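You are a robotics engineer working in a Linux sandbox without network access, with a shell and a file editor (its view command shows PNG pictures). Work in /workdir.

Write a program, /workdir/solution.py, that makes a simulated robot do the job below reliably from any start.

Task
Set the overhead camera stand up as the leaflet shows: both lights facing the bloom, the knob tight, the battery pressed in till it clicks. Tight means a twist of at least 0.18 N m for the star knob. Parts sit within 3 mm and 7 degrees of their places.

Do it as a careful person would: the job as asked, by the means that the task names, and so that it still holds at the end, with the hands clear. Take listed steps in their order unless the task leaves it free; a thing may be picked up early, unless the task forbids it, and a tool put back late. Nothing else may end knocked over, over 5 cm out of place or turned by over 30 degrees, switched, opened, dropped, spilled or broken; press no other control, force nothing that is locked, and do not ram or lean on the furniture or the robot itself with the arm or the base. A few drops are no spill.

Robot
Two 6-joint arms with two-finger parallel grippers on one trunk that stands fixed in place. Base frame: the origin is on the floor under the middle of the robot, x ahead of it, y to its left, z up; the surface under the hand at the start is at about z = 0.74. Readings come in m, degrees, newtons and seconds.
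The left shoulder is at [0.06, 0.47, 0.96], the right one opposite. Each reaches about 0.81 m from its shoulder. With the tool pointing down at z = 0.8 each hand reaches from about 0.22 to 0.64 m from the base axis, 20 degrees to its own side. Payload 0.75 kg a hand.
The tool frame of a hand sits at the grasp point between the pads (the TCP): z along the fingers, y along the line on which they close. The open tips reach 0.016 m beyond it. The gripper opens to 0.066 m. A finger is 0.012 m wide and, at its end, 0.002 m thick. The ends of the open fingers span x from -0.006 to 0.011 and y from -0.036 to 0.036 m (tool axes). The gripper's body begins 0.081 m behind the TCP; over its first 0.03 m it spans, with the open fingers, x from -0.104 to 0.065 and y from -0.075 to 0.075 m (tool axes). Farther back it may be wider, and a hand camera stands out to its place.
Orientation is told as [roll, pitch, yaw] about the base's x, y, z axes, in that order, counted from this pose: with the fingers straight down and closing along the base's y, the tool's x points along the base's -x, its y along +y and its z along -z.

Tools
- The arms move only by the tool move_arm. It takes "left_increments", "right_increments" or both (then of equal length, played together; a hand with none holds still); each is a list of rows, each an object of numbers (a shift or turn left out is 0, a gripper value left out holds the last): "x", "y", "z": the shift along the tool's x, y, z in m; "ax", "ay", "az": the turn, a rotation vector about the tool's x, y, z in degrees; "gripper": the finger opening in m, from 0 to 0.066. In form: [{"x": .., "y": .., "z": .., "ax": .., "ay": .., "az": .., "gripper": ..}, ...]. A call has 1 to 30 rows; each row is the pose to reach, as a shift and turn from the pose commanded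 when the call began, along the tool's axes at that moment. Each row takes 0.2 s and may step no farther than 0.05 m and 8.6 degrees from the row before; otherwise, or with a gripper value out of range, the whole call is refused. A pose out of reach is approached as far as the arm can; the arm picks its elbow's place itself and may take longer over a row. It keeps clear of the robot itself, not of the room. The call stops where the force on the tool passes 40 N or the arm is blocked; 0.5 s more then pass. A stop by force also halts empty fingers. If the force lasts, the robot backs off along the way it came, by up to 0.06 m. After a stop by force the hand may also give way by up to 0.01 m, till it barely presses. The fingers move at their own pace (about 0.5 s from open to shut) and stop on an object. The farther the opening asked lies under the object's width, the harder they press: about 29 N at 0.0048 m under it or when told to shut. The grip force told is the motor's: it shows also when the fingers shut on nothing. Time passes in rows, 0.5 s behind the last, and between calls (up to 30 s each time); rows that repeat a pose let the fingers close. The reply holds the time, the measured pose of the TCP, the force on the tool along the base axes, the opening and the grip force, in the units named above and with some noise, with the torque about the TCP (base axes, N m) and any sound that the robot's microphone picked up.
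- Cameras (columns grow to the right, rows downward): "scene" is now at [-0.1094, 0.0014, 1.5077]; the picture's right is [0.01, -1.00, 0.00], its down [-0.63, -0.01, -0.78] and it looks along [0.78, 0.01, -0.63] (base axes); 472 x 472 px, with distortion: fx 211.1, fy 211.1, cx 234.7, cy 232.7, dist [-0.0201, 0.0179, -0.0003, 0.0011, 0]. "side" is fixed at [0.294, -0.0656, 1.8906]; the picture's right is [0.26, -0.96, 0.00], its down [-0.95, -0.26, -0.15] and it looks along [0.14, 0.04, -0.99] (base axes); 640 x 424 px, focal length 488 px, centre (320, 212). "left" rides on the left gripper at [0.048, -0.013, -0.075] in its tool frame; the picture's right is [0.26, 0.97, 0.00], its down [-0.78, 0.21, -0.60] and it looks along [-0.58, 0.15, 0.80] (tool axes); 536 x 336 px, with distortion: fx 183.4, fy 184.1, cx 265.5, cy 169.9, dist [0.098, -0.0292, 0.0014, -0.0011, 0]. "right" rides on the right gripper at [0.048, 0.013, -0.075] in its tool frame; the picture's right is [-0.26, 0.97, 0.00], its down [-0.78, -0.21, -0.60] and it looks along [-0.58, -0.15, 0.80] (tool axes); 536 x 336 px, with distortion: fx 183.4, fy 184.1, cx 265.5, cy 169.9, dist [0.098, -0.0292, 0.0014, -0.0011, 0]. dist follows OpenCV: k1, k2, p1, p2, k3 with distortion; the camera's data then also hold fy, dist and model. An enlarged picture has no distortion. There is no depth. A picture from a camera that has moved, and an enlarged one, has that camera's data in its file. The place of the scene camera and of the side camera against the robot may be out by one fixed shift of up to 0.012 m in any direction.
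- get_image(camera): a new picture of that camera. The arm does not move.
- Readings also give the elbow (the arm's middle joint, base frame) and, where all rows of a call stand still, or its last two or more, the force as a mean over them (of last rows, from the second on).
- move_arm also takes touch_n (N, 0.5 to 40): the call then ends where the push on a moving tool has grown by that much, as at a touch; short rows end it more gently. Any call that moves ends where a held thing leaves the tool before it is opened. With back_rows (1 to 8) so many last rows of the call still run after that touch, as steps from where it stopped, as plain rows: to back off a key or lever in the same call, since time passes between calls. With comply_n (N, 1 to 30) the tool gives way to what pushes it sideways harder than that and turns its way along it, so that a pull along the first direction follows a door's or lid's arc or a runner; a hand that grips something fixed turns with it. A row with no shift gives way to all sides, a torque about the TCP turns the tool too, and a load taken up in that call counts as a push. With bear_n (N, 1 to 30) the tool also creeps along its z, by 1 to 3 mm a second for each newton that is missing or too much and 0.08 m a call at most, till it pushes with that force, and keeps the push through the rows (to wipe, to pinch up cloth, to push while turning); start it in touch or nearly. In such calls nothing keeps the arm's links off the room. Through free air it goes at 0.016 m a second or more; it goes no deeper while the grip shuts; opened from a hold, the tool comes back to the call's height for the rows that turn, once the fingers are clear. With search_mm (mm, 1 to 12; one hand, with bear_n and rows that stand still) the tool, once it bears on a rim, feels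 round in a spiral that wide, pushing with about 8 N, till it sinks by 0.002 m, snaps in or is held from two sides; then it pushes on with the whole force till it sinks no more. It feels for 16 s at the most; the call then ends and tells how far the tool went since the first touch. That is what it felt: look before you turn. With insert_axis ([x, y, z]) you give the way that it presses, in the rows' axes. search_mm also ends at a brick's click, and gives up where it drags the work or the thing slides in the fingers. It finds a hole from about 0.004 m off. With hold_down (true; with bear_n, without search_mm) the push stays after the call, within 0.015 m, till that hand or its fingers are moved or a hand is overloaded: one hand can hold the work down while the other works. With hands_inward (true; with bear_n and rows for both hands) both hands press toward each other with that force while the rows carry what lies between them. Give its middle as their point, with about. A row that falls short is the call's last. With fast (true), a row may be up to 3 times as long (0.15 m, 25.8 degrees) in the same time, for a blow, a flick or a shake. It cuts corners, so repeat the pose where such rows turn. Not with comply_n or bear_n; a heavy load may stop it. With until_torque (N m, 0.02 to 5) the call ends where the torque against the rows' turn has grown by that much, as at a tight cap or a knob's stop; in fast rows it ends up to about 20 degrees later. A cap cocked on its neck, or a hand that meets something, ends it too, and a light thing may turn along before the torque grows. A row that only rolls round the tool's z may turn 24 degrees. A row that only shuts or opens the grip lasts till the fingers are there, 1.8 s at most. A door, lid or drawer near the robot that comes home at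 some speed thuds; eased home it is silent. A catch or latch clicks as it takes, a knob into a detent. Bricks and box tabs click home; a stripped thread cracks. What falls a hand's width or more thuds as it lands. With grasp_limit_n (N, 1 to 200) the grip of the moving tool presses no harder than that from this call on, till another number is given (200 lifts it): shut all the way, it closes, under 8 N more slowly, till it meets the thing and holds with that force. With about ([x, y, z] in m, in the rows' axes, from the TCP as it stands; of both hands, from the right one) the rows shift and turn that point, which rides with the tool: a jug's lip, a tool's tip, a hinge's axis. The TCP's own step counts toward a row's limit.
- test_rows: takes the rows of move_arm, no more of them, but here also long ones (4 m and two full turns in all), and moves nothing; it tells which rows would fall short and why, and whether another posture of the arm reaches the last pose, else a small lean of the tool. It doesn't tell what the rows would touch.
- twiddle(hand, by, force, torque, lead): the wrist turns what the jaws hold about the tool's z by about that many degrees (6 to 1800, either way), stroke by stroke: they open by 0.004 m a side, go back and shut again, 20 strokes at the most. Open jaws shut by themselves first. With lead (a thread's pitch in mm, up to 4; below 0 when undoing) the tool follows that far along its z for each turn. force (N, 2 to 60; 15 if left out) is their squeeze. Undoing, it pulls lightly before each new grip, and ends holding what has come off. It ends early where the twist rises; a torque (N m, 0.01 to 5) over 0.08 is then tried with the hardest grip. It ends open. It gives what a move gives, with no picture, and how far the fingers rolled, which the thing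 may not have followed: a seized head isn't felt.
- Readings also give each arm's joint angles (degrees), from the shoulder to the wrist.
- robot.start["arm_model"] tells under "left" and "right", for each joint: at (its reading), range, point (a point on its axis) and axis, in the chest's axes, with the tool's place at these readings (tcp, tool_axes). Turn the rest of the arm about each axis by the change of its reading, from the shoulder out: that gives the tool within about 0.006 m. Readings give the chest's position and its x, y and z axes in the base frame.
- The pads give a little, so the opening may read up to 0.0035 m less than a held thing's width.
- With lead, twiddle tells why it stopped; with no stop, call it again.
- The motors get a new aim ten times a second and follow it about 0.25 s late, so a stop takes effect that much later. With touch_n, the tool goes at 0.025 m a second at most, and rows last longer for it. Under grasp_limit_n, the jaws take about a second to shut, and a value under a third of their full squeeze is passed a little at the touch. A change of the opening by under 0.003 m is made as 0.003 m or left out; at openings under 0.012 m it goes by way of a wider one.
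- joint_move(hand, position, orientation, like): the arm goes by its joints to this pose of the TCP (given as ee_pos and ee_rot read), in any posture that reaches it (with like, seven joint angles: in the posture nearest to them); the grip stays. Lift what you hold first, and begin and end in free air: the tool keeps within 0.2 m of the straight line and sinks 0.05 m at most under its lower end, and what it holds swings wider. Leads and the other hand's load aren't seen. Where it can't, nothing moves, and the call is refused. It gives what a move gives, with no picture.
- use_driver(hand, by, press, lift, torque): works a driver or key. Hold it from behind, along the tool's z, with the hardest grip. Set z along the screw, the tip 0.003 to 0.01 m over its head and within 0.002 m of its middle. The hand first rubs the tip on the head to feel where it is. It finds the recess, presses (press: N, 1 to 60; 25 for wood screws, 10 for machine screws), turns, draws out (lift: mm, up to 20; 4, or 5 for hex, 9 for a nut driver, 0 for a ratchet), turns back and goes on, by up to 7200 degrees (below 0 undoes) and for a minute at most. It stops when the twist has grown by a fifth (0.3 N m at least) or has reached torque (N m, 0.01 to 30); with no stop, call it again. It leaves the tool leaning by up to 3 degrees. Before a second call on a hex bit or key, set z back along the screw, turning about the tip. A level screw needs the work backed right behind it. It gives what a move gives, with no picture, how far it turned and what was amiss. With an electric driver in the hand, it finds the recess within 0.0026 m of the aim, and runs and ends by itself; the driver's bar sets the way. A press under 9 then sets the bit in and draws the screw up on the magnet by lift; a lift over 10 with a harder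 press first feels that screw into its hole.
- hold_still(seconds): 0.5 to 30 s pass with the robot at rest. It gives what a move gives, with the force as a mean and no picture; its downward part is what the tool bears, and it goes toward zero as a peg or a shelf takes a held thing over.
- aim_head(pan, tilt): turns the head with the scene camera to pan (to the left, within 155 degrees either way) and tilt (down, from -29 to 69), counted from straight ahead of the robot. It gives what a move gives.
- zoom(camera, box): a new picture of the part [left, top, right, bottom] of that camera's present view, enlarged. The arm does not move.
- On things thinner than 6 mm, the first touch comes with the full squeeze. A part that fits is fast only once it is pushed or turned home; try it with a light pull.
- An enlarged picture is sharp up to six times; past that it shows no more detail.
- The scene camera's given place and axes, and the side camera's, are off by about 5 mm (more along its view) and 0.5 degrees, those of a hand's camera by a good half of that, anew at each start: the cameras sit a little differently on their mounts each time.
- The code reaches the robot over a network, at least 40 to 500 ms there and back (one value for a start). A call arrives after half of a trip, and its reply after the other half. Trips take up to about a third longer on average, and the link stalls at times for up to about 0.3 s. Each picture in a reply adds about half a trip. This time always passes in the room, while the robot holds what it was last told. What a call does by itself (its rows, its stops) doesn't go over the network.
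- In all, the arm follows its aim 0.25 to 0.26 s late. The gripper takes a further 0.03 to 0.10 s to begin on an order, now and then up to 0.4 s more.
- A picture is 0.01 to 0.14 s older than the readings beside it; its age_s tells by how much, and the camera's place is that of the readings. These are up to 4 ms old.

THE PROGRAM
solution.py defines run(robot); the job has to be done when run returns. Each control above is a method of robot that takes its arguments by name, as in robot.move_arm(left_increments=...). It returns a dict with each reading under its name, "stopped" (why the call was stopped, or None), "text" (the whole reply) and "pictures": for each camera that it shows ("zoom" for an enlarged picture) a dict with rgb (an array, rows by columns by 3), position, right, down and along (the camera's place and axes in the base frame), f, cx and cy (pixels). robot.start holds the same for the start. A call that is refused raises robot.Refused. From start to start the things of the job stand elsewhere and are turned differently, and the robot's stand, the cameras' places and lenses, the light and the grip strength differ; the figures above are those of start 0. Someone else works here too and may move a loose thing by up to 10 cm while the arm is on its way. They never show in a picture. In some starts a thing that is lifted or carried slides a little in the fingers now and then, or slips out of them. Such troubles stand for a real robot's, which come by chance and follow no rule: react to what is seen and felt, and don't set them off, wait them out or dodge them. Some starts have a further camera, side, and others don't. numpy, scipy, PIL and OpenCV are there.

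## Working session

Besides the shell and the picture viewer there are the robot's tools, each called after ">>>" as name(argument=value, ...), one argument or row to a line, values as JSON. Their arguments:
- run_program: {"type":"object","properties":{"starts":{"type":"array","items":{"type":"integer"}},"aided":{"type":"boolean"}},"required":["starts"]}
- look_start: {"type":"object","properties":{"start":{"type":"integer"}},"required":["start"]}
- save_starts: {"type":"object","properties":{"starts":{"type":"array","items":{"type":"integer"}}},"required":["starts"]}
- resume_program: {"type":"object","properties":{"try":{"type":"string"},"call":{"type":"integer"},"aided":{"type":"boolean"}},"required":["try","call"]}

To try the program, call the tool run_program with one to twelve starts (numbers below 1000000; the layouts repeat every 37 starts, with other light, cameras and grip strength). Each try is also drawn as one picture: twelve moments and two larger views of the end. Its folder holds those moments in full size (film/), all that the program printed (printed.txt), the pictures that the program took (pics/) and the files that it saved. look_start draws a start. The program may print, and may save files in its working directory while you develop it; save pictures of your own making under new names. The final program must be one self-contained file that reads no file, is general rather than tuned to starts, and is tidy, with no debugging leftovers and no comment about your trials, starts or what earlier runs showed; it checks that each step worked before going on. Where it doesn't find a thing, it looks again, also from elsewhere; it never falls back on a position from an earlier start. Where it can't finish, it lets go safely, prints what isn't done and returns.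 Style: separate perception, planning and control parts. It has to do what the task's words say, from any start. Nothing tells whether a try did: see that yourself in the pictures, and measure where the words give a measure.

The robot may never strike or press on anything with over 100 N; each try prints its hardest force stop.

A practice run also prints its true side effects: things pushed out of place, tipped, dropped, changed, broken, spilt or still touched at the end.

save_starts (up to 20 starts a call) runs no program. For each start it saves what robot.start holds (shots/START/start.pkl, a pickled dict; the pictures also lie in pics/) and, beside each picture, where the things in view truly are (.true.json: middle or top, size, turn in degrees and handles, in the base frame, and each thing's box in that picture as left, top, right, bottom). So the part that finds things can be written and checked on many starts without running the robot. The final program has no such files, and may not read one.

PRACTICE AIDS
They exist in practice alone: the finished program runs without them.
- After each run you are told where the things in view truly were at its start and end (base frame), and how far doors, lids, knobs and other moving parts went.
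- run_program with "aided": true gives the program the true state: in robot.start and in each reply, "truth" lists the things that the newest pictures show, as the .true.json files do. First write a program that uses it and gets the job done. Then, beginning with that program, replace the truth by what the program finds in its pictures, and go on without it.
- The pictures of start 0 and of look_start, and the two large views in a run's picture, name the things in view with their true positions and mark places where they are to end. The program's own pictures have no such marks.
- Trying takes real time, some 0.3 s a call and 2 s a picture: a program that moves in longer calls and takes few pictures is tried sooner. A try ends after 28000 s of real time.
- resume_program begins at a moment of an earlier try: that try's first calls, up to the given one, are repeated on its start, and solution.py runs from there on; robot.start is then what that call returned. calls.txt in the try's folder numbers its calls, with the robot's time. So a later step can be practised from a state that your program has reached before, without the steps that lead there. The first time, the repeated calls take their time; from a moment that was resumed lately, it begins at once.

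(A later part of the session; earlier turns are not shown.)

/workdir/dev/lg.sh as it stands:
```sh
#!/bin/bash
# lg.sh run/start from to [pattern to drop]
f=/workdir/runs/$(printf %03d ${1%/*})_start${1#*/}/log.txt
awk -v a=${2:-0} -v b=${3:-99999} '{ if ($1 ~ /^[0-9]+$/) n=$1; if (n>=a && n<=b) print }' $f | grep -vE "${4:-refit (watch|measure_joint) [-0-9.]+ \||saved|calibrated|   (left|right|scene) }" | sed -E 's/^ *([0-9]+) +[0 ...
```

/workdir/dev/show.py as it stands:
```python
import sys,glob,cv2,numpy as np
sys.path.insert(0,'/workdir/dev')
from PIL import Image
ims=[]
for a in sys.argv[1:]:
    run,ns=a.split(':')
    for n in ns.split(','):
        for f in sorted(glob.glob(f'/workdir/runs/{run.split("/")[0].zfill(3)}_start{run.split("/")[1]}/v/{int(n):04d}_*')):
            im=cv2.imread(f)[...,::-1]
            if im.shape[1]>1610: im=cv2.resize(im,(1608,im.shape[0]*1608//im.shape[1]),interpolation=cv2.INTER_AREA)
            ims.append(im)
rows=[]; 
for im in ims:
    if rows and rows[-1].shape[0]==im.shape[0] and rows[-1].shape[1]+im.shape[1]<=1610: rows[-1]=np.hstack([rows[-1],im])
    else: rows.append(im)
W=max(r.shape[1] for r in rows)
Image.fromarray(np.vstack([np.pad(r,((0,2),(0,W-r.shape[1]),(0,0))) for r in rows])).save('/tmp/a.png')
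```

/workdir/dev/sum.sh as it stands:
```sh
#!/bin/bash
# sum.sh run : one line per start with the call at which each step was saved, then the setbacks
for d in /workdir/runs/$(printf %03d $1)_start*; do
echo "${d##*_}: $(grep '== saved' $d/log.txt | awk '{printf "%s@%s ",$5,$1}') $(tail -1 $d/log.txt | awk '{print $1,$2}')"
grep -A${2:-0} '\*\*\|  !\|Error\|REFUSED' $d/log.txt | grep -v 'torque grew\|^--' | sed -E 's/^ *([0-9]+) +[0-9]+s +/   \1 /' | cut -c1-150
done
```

```bash
cd /workdir; W=190 dev/lg.sh 57/239 0 1135 'saved|calibrated' | head -60; sed -n '1,60p' runs/057_start239/moves.txt | awk '$1>1083' | cut -c1-150 | head -30
```

```text
1057 resumed /workdir/runs/053_start239/s8.pkl
1057 == step battery
1064 find battery 1.36 s0.94 moved [3.7 -0.6 -0.4] 0.6s [err [0.0 -4.3 -0.1] tilt 89/90]
1064 plan battery right cost 5.0 last True w28 tip [0.0 -1.4 24.6] tilts 14>75 open 42,42 to [393.6 -38.3 928.7] st 2 chk 34 0.2s
1066 refit watch 1.43 | battery s0.86 n116 d[0.3 -0.0 -0.0 0.5 -0.8 -0.1] [err [0.3 -4.3 0.2] tilt 88/90]
1068 refit watch 1.43 | battery s0.88 n113 d[0.2 -0.2 -0.3 -0.0 -0.8 0.1] [err [0.6 -4.5 -0.1] tilt 87/90]
1070 hold battery gap 26.8/28 [-1.2 -0.8 1.5 -0.2 0.1 0.1]
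1073 refit measure_load 1.26 | battery s0.85 n265 d[0.0 0.2 0.3 0.1 1.8 -0.1] [err [-0.0 -3.9 -0.2] tilt 89/90]
1073 plan battery held right cost 4.6 last True w27 tip [-0.2 -1.5 24.6] tilts 13>77 open 0,41 to [393.6 -38.3 928.7] st 2 chk 2 0.0s
1082 rock camera [-2.1 0.3 0.7 -0.2 0.0 -1.1] 0.2s
1082 refit measure_joint 0.39 FAIL | battery s0.88 n456 d[0.5 1.8 -0.4 3.1 -1.0 -0.] | camera s0.39 n551 d[2.0 -5.5 -2.6 -8.3 -2.0 -1.6] [err [1.5 -5.0 1.1] tilt 0/4]
1082 joint battery [1.7 0.6 38.2] [-0.1 0.1 1.5] entry 16 gap 26.8 [err [1.5 -5.0 1.1] tilt 0/4]
1082 ** Setback: the battery or its place does not show.
1094 plan battery held right cost 3.2 last True w27 tip [-0.2 -1.5 24.6] tilts 77>13 open 0,41 to [404.5 -495.0 747.] st 769 chk 2 0.6s
1098 refit measure_load 1.25 | battery s0.83 n254 d[-0.3 -0.1 -1.1 0.5 -5.6 0.6] [err [-2.2 -3.4 -0.4] tilt 84/86]
1120 survey front 0.302 wall -0.74 base [397.8 2.1] -8 [] 0s 315MB
1120 == step battery
1126 find battery 1.49 s0.91 moved [0.7 1.0 -1.1] 0.7s [err [-2.3 -3.0 -1.1] tilt 89/90]
1126 plan battery right cost 4.8 last True w28 tip [0.0 1.2 24.1] tilts 37>53 open 42,42 to [392.0 -37.9 929.4] st 2 chk 48 0.2s
1128 refit watch 1.55 | battery s0.91 n177 d[-0.0 0.0 -0.7 0.6 -0.6 0.2] [err [-2.3 -2.9 -0.4] tilt 89/90]
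1130 refit watch 1.47 | battery s0.86 n168 d[0.1 0.2 0.1 0.3 -1.2 0.] [err [-2.1 -2.7 -0.3] tilt 87/90]
1132 hold battery gap 26.8/28 [-0.3 -0.3 0.0 0.2 -0.2 -0.3]
1135 refit measure_load 1.25 | battery s0.82 n292 d[0.5 0.2 0.3 0.5 2.9 0.3] [err [-2.1 -2.7 -0.3] tilt 90/90]
1135 plan battery held right cost 4.0 last True w27 tip [0.3 1.0 23.7] tilts 35>56 open 0,41 to [392.0 -37.9 929.4] st 2 chk 2 0.0s
1095 1966.8 move_arm right 30 {} [0.4474, -0.4831, 0.8241] [-7.8, 0.7, -0.2] [0.05, -0.19, -0.03] 0.0268 32.8
1096 1968.2 move_arm right 4 {} [0.4378, -0.4902, 0.7857] [2.2, -0.1, 3.1] [0.07, 0.19, -0.05] 0.0268 32.8
1099 1970.5 move_arm right 6 {} [0.4389, -0.4918, 0.7619] [-7.5, -0.6, 1.4] [-0.05, -0.2, 0.01] 0.0268 33.2
1100 1972.0 move_arm right 4 {} [0.4394, -0.4907, 0.759] [-8.4, 0.2, 6.0] [0.04, 0.16, 0.0] 0.0268 33.2
1101 1973.0 move_arm right 2 {} [0.4396, -0.4907, 0.7591] [3.0, -0.5, -0.8] [0.01, 0.01, 0.01] 0.0268 33.2
1102 1974.5 move_arm right 3 {} [0.4396, -0.4907, 0.7592] [1.7, 0.1, -1.3] [0.0, -0.03, -0.01] 0.0409 0.0
1103 1976.9 move_arm right 9 {} [0.4534, -0.4891, 0.8024] [-0.4, -0.1, -5.1] [-0.04, -0.2, 0.03] 0.0409 0.0
1104 1982.4 move_arm left 24 {} [0.2499, 0.5319, 1.1496] [5.3, 1.0, 3.5] [0.09, -0.21, 0.02] 0.0661 0.1
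1105 1986.1 move_arm right 15 {} [0.2526, -0.5224, 1.1504] [5.1, -1.2, 3.2] [-0.09, -0.14, -0.02] 0.0409 0.1
1106 1988.0 move_arm right 3 {} [0.2525, -0.5223, 1.1505] [-2.0, 0.5, -3.1] [-0.08, -0.16, -0.02] 0.0659 0.1
1107 1989.1 aim_head right 0 {'pan': 0, 'tilt': 50} [0.2525, -0.5224, 1.1506] [-0.7, 0.9, -2.0] [-0.07, -0.14, -0.05] 0.0659 0.1
1121 1997.4 move_arm right 14 {} [0.4062, -0.5371, 0.8431] [1.4, 0.2, 3.1] [0.1, 0.14, 0.09] 0.0659 0.0
1123 2002.5 move_arm right 21 {} [0.4567, -0.423, 0.8194] [-5.8, -1.6, 2.1] [0.01, 0.06, -0.02] 0.0659 0.0
1125 2008.8 move_arm right 27 {} [0.4668, -0.5283, 0.8348] [-7.9, 1.3, 1.5] [-0.02, -0.11, -0.01] 0.0659 0.2
1127 2015.3 move_arm right 23 {} [0.4725, -0.4912, 0.796] [-11.3, 0.1, 2.3] [0.03, -0.16, -0.02] 0.0418 0.0
1129 2017.4 move_arm right 6 {} [0.4545, -0.4906, 0.7707] [11.9, 0.5, -3.8] [-0.08, 0.15, 0.02] 0.0418 0.1
1131 2019.5 move_arm right 6 {} [0.4426, -0.4908, 0.7559] [11.0, -0.5, -4.9] [-0.02, 0.18, -0.02] 0.0418 0.0
1132 2020.9 move_arm right 3 {} [0.4424, -0.4909, 0.756] [7.8, 0.3, 0.0] [-0.04, -0.01, -0.01] 0.0268 32.7
1133 2023.6 move_arm right 10 {} [0.4403, -0.4909, 0.7977] [9.5, -0.7, -5.3] [-0.03, -0.2, 0.06] 0.0268 32.3
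1136 2030.9 move_arm right 30 {} [0.39, -0.0437, 1.0503] [0.8, 0.7, 3.3] [-0.07, 0.07, 0.18] 0.0268 32.6
1137 2032.4 move_arm right 4 {} [0.3897, -0.0446, 1.0034] [0.8, -0.2, 2.6] [-0.03, 0.05, 0.15] 0.0268 33.1
1138 2038.1 move_arm left 25 {} [0.2882, -0.0441, 1.0185] [-0.8, 7.3, 0.7] [0.09, 0.04, 0.23] 0.0661 0.1
1145 2040.9 move_arm right 2 {} [0.3888, -0.0451, 1.0001] [-2.7, -1.4, -1.3] [0.02, -0.09, -0.16] 0.0268 33.2
1146 2042.9 move_arm right 7 {} [0.3888, -0.0458, 1.0299] [1.1, -0.3, -4.8] [0.07, -0.09, -0.14] 0.0268 33.4
1159 2054.2 move_arm right 30 {} [0.4165, -0.4932, 0.79] [-6.5, 1.1, 1.4] [-0.07, -0.02, 0.01] 0.0268 33.0
1160 2055.2 move_arm right 2 {} [0.4127, -0.4934, 0.7825] [-5.8, 0.1, 2.8] [0.03, -0.15, 0.02] 0.0268 33.1
1163 2057.6 move_arm right 6 {} [0.4142, -0.4928, 0.7604] [-7.4, 0.8, 3.7] [0.04, 0.2, -0.01] 0.0268 32.9
1164 2059.1 move_arm right 4 {} [0.4147, -0.4929, 0.7564] [-8.7, -0.1, 5.0] [0.05, -0.01, -0.02] 0.0268 33.1
1165 2060.1 move_arm right 2 {} [0.415, -0.4928, 0.7566] [2.7, -0.8, -0.4] [0.01, 0.12, 0.01] 0.0268 33.1
1166 2061.5 move_arm right 3 {} [0.415, -0.4928, 0.7567] [0.7, 0.6, -0.7] [0.01, 0.01, 0.01] 0.0409 0.0
```

```bash
cd /workdir; python3 dev/show.py 57/239:1082; W=150 dev/lg.sh 57/239 1136 1400 | grep '\*\*' | head; ls runs/057_start239/film; head -3 runs/057_start239/calls.txt; sed -n '1056,1060p' runs/057_start239/calls.txt
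```

```text
1144 ** Setback: the battery or its place does not show.
1210 ** Setback: the battery or its place does not show.
1273 ** Setback: the battery or its place does not show.
1296 ** left: ['battery', 'microphone']
00_863s.png
01_959s.png
02_1015s.png
03_1133s.png
04_1256s.png
05_1393s.png
06_1468s.png
07_1631s.png
08_1812s.png
09_1989s.png
10_2076s.png
11_2250s.png
1 0.8 s joint_move
2 1.7 s joint_move
3 5.2 s move_arm
1056 1900.1 s zoom
1057 1900.3 s zoom
1058 1906.5 s move_arm
1059 1910.2 s move_arm
1060 1910.4 s zoom
```

View /tmp/a.png

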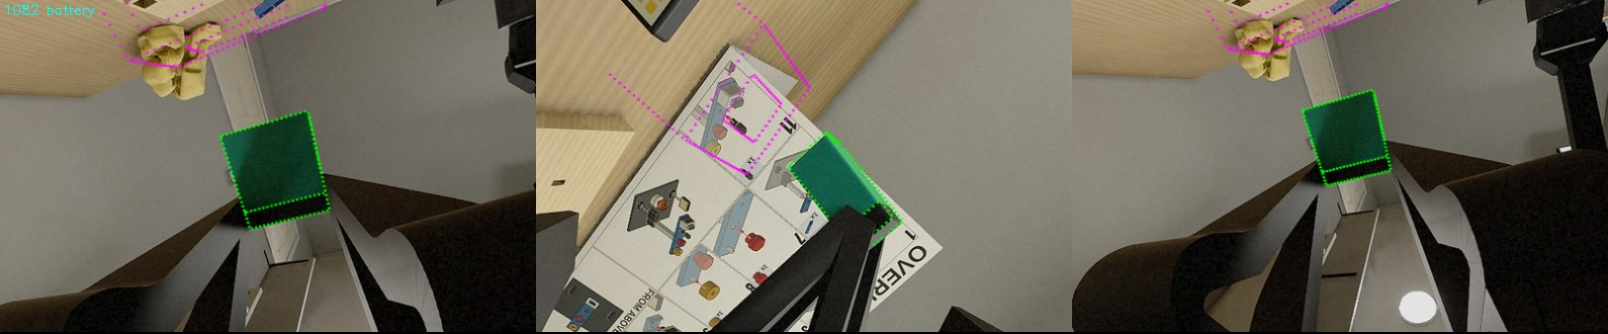

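```bash
cd /workdir; python3 - <<'EOF'
import cv2,numpy as np
ims=[]
for f in ('03_1133s','05_1393s','07_1631s','08_1812s'):
    im=cv2.imread(f'runs/057_start239/film/{f}.png')[140:290,150:320]; im=cv2.resize(im,None,fx=2.3,fy=2.3,interpolation=cv2.INTER_CUBIC); im=(255*(im/255.)**0.7).astype('u1'); cv2.putText(im,f,(4,18),0,0.6,(0,255,255),2); ims.append(im)
cv2.imwrite('/tmp/a.png',np.hstack(ims))
EOF
sed -n '486p;600p;1057p' runs/053_start239/calls.txt;  sed -n '486p;600p;1057p' runs/057_start239/calls.txt
```

```text
486 863.6 s zoom
600 1064.4 s move_arm
1057 1886.1 s zoom
486 863.6 s zoom
600 1064.1 s move_arm
1057 1900.3 s zoom
```

View /tmp/a.png

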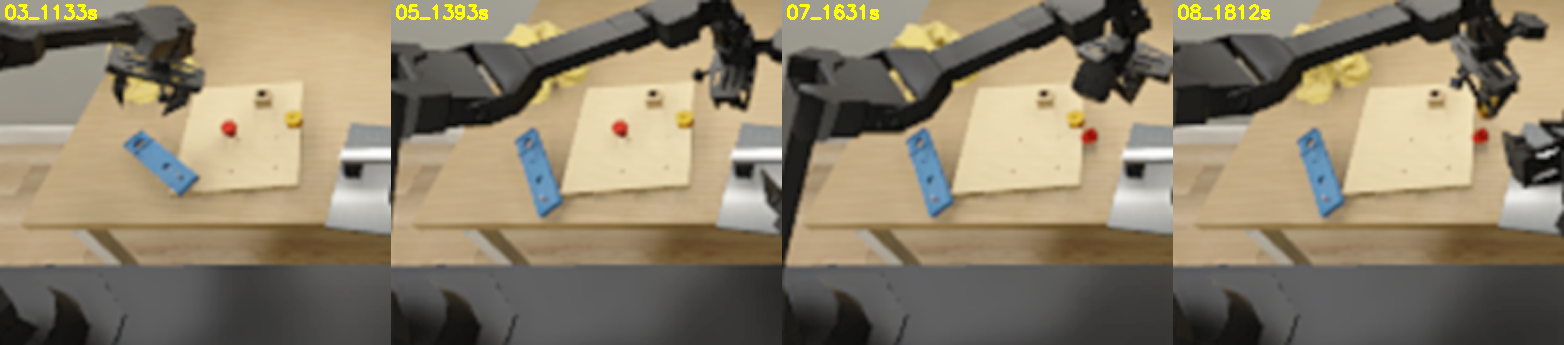

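>>> run_program(
  starts=[316,317,318,319,320,321,322,323],
  aided=true,
)

```text
start 316: the program ran to its end; ended at 1573 s after 926 calls; force stops 0; side effects: none; picture: runs/058_start316/film.png
truly, at the start (base frame, m): camera stand base middle [0.54, -0.001, 0.762], turned 34.0 degrees; turntable plinth middle [0.402, 0.28, 0.768], turned -94.0 degrees; sample bloom middle [0.409, 0.365, 0.769], turned -94.0 degrees; mini panel light middle [0.479, -0.409, 0.766], turned 88.0 degrees; mini panel light middle [0.395, -0.232, 0.772], turned 136.0 degrees; square column middle [0.584, 0.301, 0.845], turned -94.0 degrees; boom arm middle [0.477, 0.478, 0.77], turned -120.0 degrees; counterweight middle [0.674, 0.315, 0.757], turned -89.0 degrees; cube camera middle [0.565, -0.427, 0.765], turned -22.0 degrees; microphone middle [0.356, -0.335, 0.75], turned -176.0 degrees; star knob middle [0.498, 0.244, 0.771], turned -40.0 degrees; camera battery middle [0.45, -0.304, 0.765], turned -111.0 degrees; camera gear board middle [0.521, -0.296, 0.753], turned -91.0 degrees
truly, at the end (base frame, m): camera stand base middle [0.397, -0.004, 0.761], turned 1.0 degrees; turntable plinth middle [0.398, -0.045, 0.759], turned -176.0 degrees; sample bloom middle [0.398, -0.045, 0.78], turned 140.0 degrees; mini panel light middle [0.302, -0.046, 0.797], turned 1.0 degrees; mini panel light middle [0.492, -0.043, 0.799], turned -179.0 degrees; square column middle [0.395, 0.059, 0.836], turned -89.0 degrees; boom arm middle [0.394, 0.03, 0.913], turned 0.0 degrees; counterweight middle [0.394, 0.114, 0.922], turned 24.0 degrees; cube camera middle [0.394, -0.048, 0.918], turned 0.0 degrees; microphone middle [0.394, 0.005, 0.929],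 turned 93.0 degrees; star knob middle [0.394, 0.058, 0.924], turned 12.0 degrees; camera battery middle [0.394, -0.048, 0.941], turned -180.0 degrees

start 317: the program ran to its end; ended at 1735 s after 881 calls; force stops 0; side effects: none; picture: runs/058_start317/film.png
truly, at the start (base frame, m): camera stand base middle [0.566, -0.016, 0.762], turned -64.0 degrees; turntable plinth middle [0.411, 0.221, 0.768], turned -83.0 degrees; sample bloom middle [0.402, 0.305, 0.769], turned -83.0 degrees; mini panel light middle [0.451, -0.316, 0.766], turned 95.0 degrees; mini panel light middle [0.55, -0.524, 0.748], turned 49.0 degrees; square column middle [0.586, 0.276, 0.845], turned -83.0 degrees; boom arm middle [0.49, 0.386, 0.772], turned -83.0 degrees; counterweight middle [0.587, 0.216, 0.768], turned 92.0 degrees; cube camera middle [0.367, -0.268, 0.765], turned -2.0 degrees; microphone middle [0.353, -0.334, 0.75], turned -161.0 degrees; star knob middle [0.462, 0.441, 0.753], turned -160.0 degrees; camera battery middle [0.466, -0.378, 0.765], turned 2.0 degrees; stand parts board middle [0.502, 0.307, 0.764], turned -83.0 degrees; camera gear board middle [0.515, -0.33, 0.753], turned -88.0 degrees
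truly, at the end (base frame, m): camera stand base middle [0.382, -0.018, 0.761], turned 0.0 degrees; turntable plinth middle [0.382, -0.059, 0.759], turned -139.0 degrees; sample bloom middle [0.382, -0.059, 0.78], turned -73.0 degrees; mini panel light middle [0.287, -0.059, 0.797], turned 0.0 degrees; mini panel light middle [0.477, -0.058, 0.799], turned -180.0 degrees; square column middle [0.382, 0.046, 0.836], turned -90.0 degrees; boom arm middle [0.38, 0.017, 0.912], turned -1.0 degrees; counterweight middle [0.382, 0.1, 0.922], turned 83.0 degrees; cube camera middle [0.378, -0.061, 0.918], turned -1.0 degrees; microphone middle [0.379, -0.008, 0.929], turned -162.0 degrees; star knob middle [0.381, 0.044, 0.924], turned -51.0 degrees; camera battery middle [0.378, -0.061, 0.941], turned 179.0 degrees

start 318: the program ran to its end; ended at 1995 s after 929 calls; force stops 0; side effects: none; picture: runs/058_start318/film.png
truly, at the start (base frame, m): camera stand base middle [0.505, -0.02, 0.762], turned 3.0 degrees; turntable plinth middle [0.349, 0.22, 0.768], turned -96.0 degrees; sample bloom middle [0.358, 0.304, 0.769], turned -96.0 degrees; mini panel light middle [0.525, -0.29, 0.791], turned -90.0 degrees; mini panel light middle [0.523, -0.493, 0.748], turned -156.0 degrees; square column middle [0.532, 0.234, 0.845], turned -96.0 degrees; boom arm middle [0.439, 0.404, 0.772], turned 60.0 degrees; counterweight middle [0.599, 0.169, 0.759], turned -48.0 degrees; cube camera middle [0.424, -0.514, 0.763], turned -100.0 degrees; microphone middle [0.336, -0.49, 0.75], turned -102.0 degrees; star knob middle [0.418, 0.299, 0.771], turned 101.0 degrees; camera battery middle [0.279, -0.295, 0.747], turned 19.0 degrees; camera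 gear board middle [0.455, -0.35, 0.753], turned -90.0 degrees; stand parts board middle [0.457, 0.283, 0.764], turned -96.0 degrees; blue linen napkin middle [0.627, -0.61, 0.76], its own corners [[0.614, -0.612, 0.741], [0.555, -0.666, 0.741], [0.644, -0.642, 0.787], [0.743, -0.587, 0.741]], 16% lying open; camera stand leaflet middle [0.838, -0.33, 0.873], turned -90.0 degrees
truly, at the end (base frame, m): camera stand base middle [0.367, -0.017, 0.762], turned -8.0 degrees; turntable plinth middle [0.361, -0.056, 0.76], turned -178.0 degrees; sample bloom middle [0.361, -0.055, 0.781], turned 140.0 degrees; mini panel light middle [0.455, -0.07, 0.799], turned 172.0 degrees; mini panel light middle [0.267, -0.043, 0.799], turned -8.0 degrees; square column middle [0.375, 0.046, 0.837], turned -8.0 degrees; boom arm middle [0.371, 0.018, 0.914], turned -9.0 degrees; counterweight middle [0.384, 0.1, 0.923], turned -164.0 degrees; cube camera middle [0.359, -0.059, 0.919], turned -9.0 degrees; microphone middle [0.368, -0.007, 0.93], turned 90.0 degrees; star knob middle [0.375, 0.045, 0.926], turned -178.0 degrees; camera battery middle [0.359, -0.06, 0.942], turned -9.0 degrees

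start 319: the program ran to its end; ended at 1649 s after 863 calls; force stops 0; side effects: none; picture: runs/058_start319/film.png
truly, at the start (base frame, m): camera stand base middle [0.474, -0.018, 0.762], turned 15.0 degrees; turntable plinth middle [0.305, 0.215, 0.768], turned -90.0 degrees; sample bloom middle [0.305, 0.3, 0.769], turned -90.0 degrees; mini panel light middle [0.412, -0.489, 0.756], turned 90.0 degrees; mini panel light middle [0.563, -0.443, 0.748], turned -102.0 degrees; square column middle [0.485, 0.25, 0.845], turned -90.0 degrees; boom arm middle [0.464, 0.415, 0.771], turned -1.0 degrees; counterweight middle [0.406, 0.205, 0.768], turned -122.0 degrees; cube camera middle [0.334, -0.285, 0.767], turned -90.0 degrees; microphone middle [0.262, -0.509, 0.75], turned 178.0 degrees; star knob middle [0.318, 0.433, 0.755], turned -177.0 degrees; camera battery middle [0.406, -0.403, 0.765], turned 72.0 degrees; camera gear board middle [0.4, -0.339, 0.753], turned -90.0 degrees; camera stand leaflet middle [0.754, -0.333, 0.873], turned -96.0 degrees; blue linen napkin middle [0.577, -0.61, 0.76], its own corners [[0.564, -0.612, 0.741], [0.505, -0.666, 0.741], [0.594, -0.642, 0.787], [0.693, -0.587, 0.741]], 16% lying open; stand parts board middle [0.405, 0.29, 0.764], turned -90.0 degrees
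truly, at the end (base frame, m): camera stand base middle [0.362, -0.007, 0.762], turned -18.0 degrees; turntable plinth middle [0.35, -0.044, 0.76], turned -178.0 degrees; sample bloom middle [0.349, -0.044, 0.781], turned 11.0 degrees; mini panel light middle [0.44, -0.074, 0.799], turned 163.0 degrees; mini panel light middle [0.259, -0.015, 0.799], turned -17.0 degrees; square column middle [0.381, 0.054, 0.837], turned -108.0 degrees; boom arm middle [0.372, 0.027, 0.914], turned -18.0 degrees; counterweight middle [0.398, 0.106, 0.923], turned -116.0 degrees; cube camera middle [0.348, -0.048, 0.919], turned -18.0 degrees; microphone middle [0.364, 0.003, 0.93], turned 48.0 degrees; star knob middle [0.381, 0.052, 0.926], turned -128.0 degrees; camera battery middle [0.348, -0.048, 0.942], turned 162.0 degrees

start 320: the program ran to its end; ended at 1861 s after 902 calls; force stops 0; side effects: none; picture: runs/058_start320/film.png
truly, at the start (base frame, m): camera stand base middle [0.471, 0.0, 0.762], turned 53.0 degrees; turntable plinth middle [0.305, 0.265, 0.768], turned -90.0 degrees; sample bloom middle [0.305, 0.35, 0.769], turned -90.0 degrees; mini panel light middle [0.289, -0.564, 0.787], turned 166.0 degrees; mini panel light middle [0.481, -0.466, 0.748], turned 6.0 degrees; square column middle [0.485, 0.3, 0.845], turned -90.0 degrees; boom arm middle [0.329, 0.458, 0.772], turned -64.0 degrees; counterweight middle [0.39, 0.311, 0.768], turned 137.0 degrees; cube camera middle [0.376, -0.47, 0.763], turned 92.0 degrees; microphone middle [0.33, -0.37, 0.777], turned -90.0 degrees; star knob middle [0.542, 0.253, 0.771], turned -80.0 degrees; camera battery middle [0.46, -0.334, 0.765], turned -3.0 degrees; camera gear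 board middle [0.405, -0.3, 0.753], turned -90.0 degrees; stand parts board middle [0.405, 0.34, 0.764], turned -90.0 degrees; camera stand leaflet middle [0.775, -0.216, 0.873], turned -89.0 degrees
truly, at the end (base frame, m): camera stand base middle [0.361, 0.012, 0.762], turned -27.0 degrees; turntable plinth middle [0.343, -0.023, 0.76], turned -2.0 degrees; sample bloom middle [0.342, -0.023, 0.781], turned -28.0 degrees; mini panel light middle [0.258, 0.019, 0.799], turned -27.0 degrees; mini panel light middle [0.428, -0.066, 0.799], turned 153.0 degrees; square column middle [0.389, 0.069, 0.837], turned -117.0 degrees; boom arm middle [0.376, 0.044, 0.914], turned -27.0 degrees; counterweight middle [0.414, 0.118, 0.923], turned 115.0 degrees; cube camera middle [0.34, -0.026, 0.919], turned 153.0 degrees; microphone middle [0.365, 0.021, 0.93], turned -167.0 degrees; star knob middle [0.389, 0.068, 0.926], turned 43.0 degrees; camera battery middle [0.34, -0.026, 0.942], turned 153.0 degrees

start 321: the program ran to its end; ended at 1947 s after 1116 calls; force stops 0; side effects: none; picture: runs/058_start321/film.png
truly, at the start (base frame, m): camera stand base middle [0.515, 0.086, 0.762], turned -169.0 degrees; turntable plinth middle [0.36, 0.366, 0.768], turned -88.0 degrees; sample bloom middle [0.357, 0.451, 0.769], turned -88.0 degrees; mini panel light middle [0.389, -0.413, 0.748], turned -175.0 degrees; mini panel light middle [0.525, -0.542, 0.751], turned 173.0 degrees; square column middle [0.539, 0.406, 0.845], turned -88.0 degrees; boom arm middle [0.409, 0.579, 0.768], turned -114.0 degrees; counterweight middle [0.626, 0.367, 0.757], turned 91.0 degrees; cube camera middle [0.309, -0.334, 0.765], turned 47.0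 degrees; microphone middle [0.396, -0.389, 0.753], turned -57.0 degrees; star knob middle [0.455, 0.463, 0.771], turned -55.0 degrees; camera battery middle [0.48, -0.249, 0.765], turned -140.0 degrees; camera gear board middle [0.455, -0.25, 0.753], turned -90.0 degrees; stand parts board middle [0.457, 0.444, 0.764], turned -88.0 degrees
truly, at the end (base frame, m): camera stand base middle [0.354, -0.01, 0.762], turned -3.0 degrees; turntable plinth middle [0.352, -0.049, 0.76], turned 112.0 degrees; sample bloom middle [0.352, -0.049, 0.781], turned -32.0 degrees; mini panel light middle [0.447, -0.055, 0.799], turned 177.0 degrees; mini panel light middle [0.257, -0.044, 0.799], turned -3.0 degrees; square column middle [0.358, 0.054, 0.837], turned -3.0 degrees; boom arm middle [0.356, 0.025, 0.914], turned -4.0 degrees; counterweight middle [0.362, 0.109, 0.923], turned 65.0 degrees; cube camera middle [0.35, -0.051, 0.919], turned 176.0 degrees; microphone middle [0.354, 0.0, 0.93], turned -22.0 degrees; star knob middle [0.358, 0.052, 0.926], turned 4.0 degrees; camera battery middle [0.35, -0.052, 0.942], turned 176.0 degrees

start 322: the program ran to its end; ended at 1821 s after 994 calls; force stops 0; side effects: none; picture: runs/058_start322/film.png
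truly, at the start (base frame, m): camera stand base middle [0.497, -0.082, 0.762], turned -167.0 degrees; turntable plinth middle [0.358, 0.22, 0.768], turned -89.0 degrees; sample bloom middle [0.357, 0.305, 0.769], turned -89.0 degrees; mini panel light middle [0.566, -0.283, 0.791], turned -90.0 degrees; mini panel light middle [0.446, -0.458, 0.766], turned 94.0 degrees; square column middle [0.538, 0.259, 0.845], turned -89.0 degrees; boom arm middle [0.436, 0.426, 0.77], turned 71.0 degrees; counterweight middle [0.425, 0.201, 0.768], turned 2.0 degrees; cube camera middle [0.351, -0.311, 0.765], turned 35.0 degrees; microphone middle [0.311, -0.504, 0.75], turned 121.0 degrees; star knob middle [0.432, 0.252, 0.771], turned 174.0 degrees; camera battery middle [0.609, -0.395, 0.765], turned 73.0 degrees; camera gear board middle [0.497, -0.343, 0.753], turned -90.0 degrees; stand parts board middle [0.457, 0.297, 0.764], turned -89.0 degrees
truly, at the end (base frame, m): camera stand base middle [0.374, -0.009, 0.762], turned -9.0 degrees; turntable plinth middle [0.368, -0.048, 0.76], turned -163.0 degrees; sample bloom middle [0.367, -0.048, 0.781], turned 3.0 degrees; mini panel light middle [0.462, -0.063, 0.799], turned 171.0 degrees; mini panel light middle [0.274, -0.034, 0.799], turned -9.0 degrees; square column middle [0.384, 0.054, 0.837], turned -9.0 degrees; boom arm middle [0.38, 0.026, 0.914], turned -9.0 degrees; counterweight middle [0.393, 0.108, 0.923], turned 13.0 degrees; cube camera middle [0.367, -0.051, 0.919], turned -9.0 degrees; microphone middle [0.376, 0.001, 0.93], turned 58.0 degrees; star knob middle [0.384, 0.053, 0.926], turned -119.0 degrees; camera battery middle [0.367, -0.052, 0.942], turned 171.0 degrees

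start 323: the program ran to its end; ended at 1854 s after 1012 calls; force stops 0; side effects: none; picture: runs/058_start323/film.png
truly, at the start (base frame, m): camera stand base middle [0.509, -0.011, 0.762], turned -76.0 degrees; turntable plinth middle [0.362, 0.273, 0.768], turned -86.0 degrees; sample bloom middle [0.357, 0.358, 0.769], turned -86.0 degrees; mini panel light middle [0.513, -0.471, 0.748], turned -57.0 degrees; mini panel light middle [0.406, -0.468, 0.748], turned 18.0 degrees; square column middle [0.539, 0.319, 0.845], turned -86.0 degrees; boom arm middle [0.449, 0.434, 0.772], turned -86.0 degrees; counterweight middle [0.62, 0.31, 0.757], turned -86.0 degrees; cube camera middle [0.281, -0.353, 0.758], turned 93.0 degrees; microphone middle [0.402, -0.434, 0.75], turned -82.0 degrees; star knob middle [0.454, 0.378, 0.771], turned 19.0 degrees; camera battery middle [0.472, -0.27, 0.765], turned 100.0 degrees; camera gear board middle [0.465, -0.291, 0.753], turned -89.0 degrees
truly, at the end (base frame, m): camera stand base middle [0.367, -0.014, 0.762], turned -6.0 degrees; turntable plinth middle [0.362, -0.054, 0.76], turned -47.0 degrees; sample bloom middle [0.362, -0.054, 0.781], turned -3.0 degrees; mini panel light middle [0.269, -0.044, 0.799], turned -6.0 degrees; mini panel light middle [0.458, -0.064, 0.799], turned 174.0 degrees; square column middle [0.374, 0.049, 0.837], turned -96.0 degrees; boom arm middle [0.371, 0.021, 0.914], turned -6.0 degrees; counterweight middle [0.381, 0.104, 0.923], turned -58.0 degrees; cube camera middle [0.361, -0.057, 0.919], turned -6.0 degrees; microphone middle [0.368, -0.004, 0.93], turned 134.0 degrees; star knob middle [0.374, 0.048, 0.926], turned 63.0 degrees; camera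 battery middle [0.361, -0.057, 0.942], turned 174.0 degrees
```

```bash
cd /workdir && dev/sum.sh 58 | grep -v 'inspect.*True' | cut -c1-200 | head -120
```

```text
start316: base@232 s0@277 s1@403 s2@455 s3@498 s4@542 s5@594 s6@702 s7@748 s8@793 s9@854 s10@902  926 908s
   839 ** touch battery right tilt 5 0.0s
   851 ! heard: snap
   926 ** left: []
start317: base@152 s0@195 s1@260 s2@363 s3@417 s4@466 s5@524 s6@632 s7@671 s8@723 s9@781 s10@847  881 915s
   770 ** touch battery right tilt 5 0.0s
   778 ! heard: snap
   787 ** Setback: the microphone is not where it was.
   881 ** left: []
start318: base@121 s0@174 s1@239 s2@289 s3@421 s4@503 s5@554 s6@665 s7@710 s8@757 s9@849 s10@894  929 1001s
   310 ! stopped in row 9 (right hand): the held thing left the tool; the commanded pose is now the measured one
   311 ** Setback: the right arm stopped in row 9 (right hand): the held thing left the tool; the commanded pose is now the measured one.
   364 ! stopped in row 9 (right hand): the held thing left the tool; the commanded pose is now the measured one
   365 ** Setback: the right arm stopped in row 9 (right hand): the held thing left the tool; the commanded pose is now the measured one.
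   833 ** touch battery right tilt 5 0.0s
   846 ! heard: snap
   929 ** left: []
start319: base@133 s0@175 s1@231 s2@340 s3@385 s4@434 s5@484 s6@625 s7@670 s8@719 s9@802 s10@847  863 918s
   727 ** Setback: the battery is not where it was.
   787 ** touch battery right tilt 5 0.0s
   799 ! heard: snap
   863 ** left: []
start320: base@154 s0@197 s1@256 s2@345 s3@473 s4@528 s5@585 s6@696 s7@740 s8@785 s9@841 s10@894  902 957s
   381 ** Setback: the light is not where it was.
   827 ** touch battery right tilt 5 0.0s
   838 ! heard: snap
   902 ** left: []
start321: base@214 s0@264 s1@324 s2@457 s3@669 s4@721 s5@766 s6@871 s7@913 s8@960 s9@1044 s10@1086  1116 1117s
   335 ** blockers of light ['microphone']
   500 ** Setback: the light or its place does not show.
   580 ** Setback: the light or its place does not show.
   1033 ** touch battery right tilt 5 0.0s
   1041 ! heard: snap
   1116 ** left: []
start322: base@205 s0@253 s1@319 s2@366 s3@412 s4@461 s5@539 s6@650 s7@693 s8@739 s9@869 s10@976  994 1019s
   747 ** Setback: the battery is not where it was.
   810 ** touch battery right tilt 5 0.0s
   834 ** Setback: the battery does not click home.
   854 ** touch battery right tilt 5 0.0s
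   866 ! heard: snap
   897 ** Setback: the microphone or its place does not show.
   994 ** left: []
start323: base@188 s0@233 s1@293 s2@464 s3@545 s4@596 s5@680 s6@793 s7@838 s8@886 s9@943 s10@986  1012 1058s
   315 ! stopped in row 8 (right hand): the held thing left the tool; the commanded pose is now the measured one
   316 ** Setback: the right arm stopped in row 8 (right hand): the held thing left the tool; the commanded pose is now the measured one.
   927 ** touch battery right tilt 5 0.0s
   940 ! heard: snap
   1012 ** left: []
```

```bash
cd /workdir && cat dev/whole.py && cat dev/build.sh && ls src && wc -l src/*.py
```

```text
import sys; sys.path.insert(0,'/workdir/dev')
import trial
from trial import *
RESUME='/workdir/runs/053_*/*.pkl'
STOP=None
no_push_home()
trial.DUMP|=set()
class Stop(BaseException): pass
def run(robot):
    robot=Rec(robot)
    try: go(robot)
    except Stop: pass
    except Exception: L('** Error',traceback.format_exc(limit=-4))
def far(robot,path):
    arms=pickle.load(open(path,'rb'))[1]
    return sum(norm(np.delete(robot.start[f'{h}_joint angles'],2)*DEG*d['chain'].signs-d['q']) for h,d in arms.items())
def done(r,c,s,step):
    i=s.bench.steps.index(step); dump(s.worker,f's{i}')
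    if i==STOP: raise Stop
def go(robot):
    if robot.start['t']>1:
        path=min(glob.glob(RESUME),key=lambda p:far(robot,p))
        w=restore(robot,path); L('resumed',path); trial.Worker=lambda r:w; j=Job(robot); j.calibrated=True
        if any(s.part for s in w.bench.steps): j.get_ready=lambda:None
    else: j=Job(robot)
    Job.PATIENCE=4
    hook(Job,'get_ready',None,lambda r,c,s:dump(s.worker,'base'))
    hook(Job,'do',None,done)
    L('** left:',[s.name for s in j.run()])
#!/bin/bash
cd /workdir; cat src/[a-z]_*.py > solution.py; python3 -c "import solution" && wc -l solution.py
a_geometry.py
b_shapes.py
c_kit.py
d_vision.py
e_search.py
f_arm_model.py
g_planning.py
h_control.py
i_eyes.py
j_skills.py
k_job.py
   137 src/a_geometry.py
   236 src/b_shapes.py
   284 src/c_kit.py
   263 src/d_vision.py
   387 src/e_search.py
   195 src/f_arm_model.py
   422 src/g_planning.py
   237 src/h_control.py
   154 src/i_eyes.py
   345 src/j_skills.py
   203 src/k_job.py
  2863 total
```

```bash
cd /workdir && sed -i '/^no_push_home()$/d' dev/whole.py && dev/build.sh && python3 dev/unused.py; grep -n "open(\|pickle\|truth\|import " solution.py | head -30; cp solution.py dev/final_v2.py; md5sum solution.py
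```

```text
2863 solution.py
longest 138 0
['"""What is known of a sort of part. Its z runs up from its foot as it sits in the finished stand."""', 'scatter, so two joints do the aiming, with a run-up from above, and then the shoulder alone does the', '"""Places the column by the loose boom, which shows far better: it runs from its socket through the ']
2:import copy
3:import functools
4:import itertools
5:from dataclasses import dataclass, field, replace
7:import cv2
8:import numpy as np
9:from scipy import sparse
10:from scipy.linalg import block_diag
11:from scipy.sparse.csgraph import dijkstra
12:from scipy.spatial import ConvexHull, cKDTree
13:from scipy.spatial.transform import Rotation
224ac310d65fe5d9907f08e434bc62b2  solution.py
```

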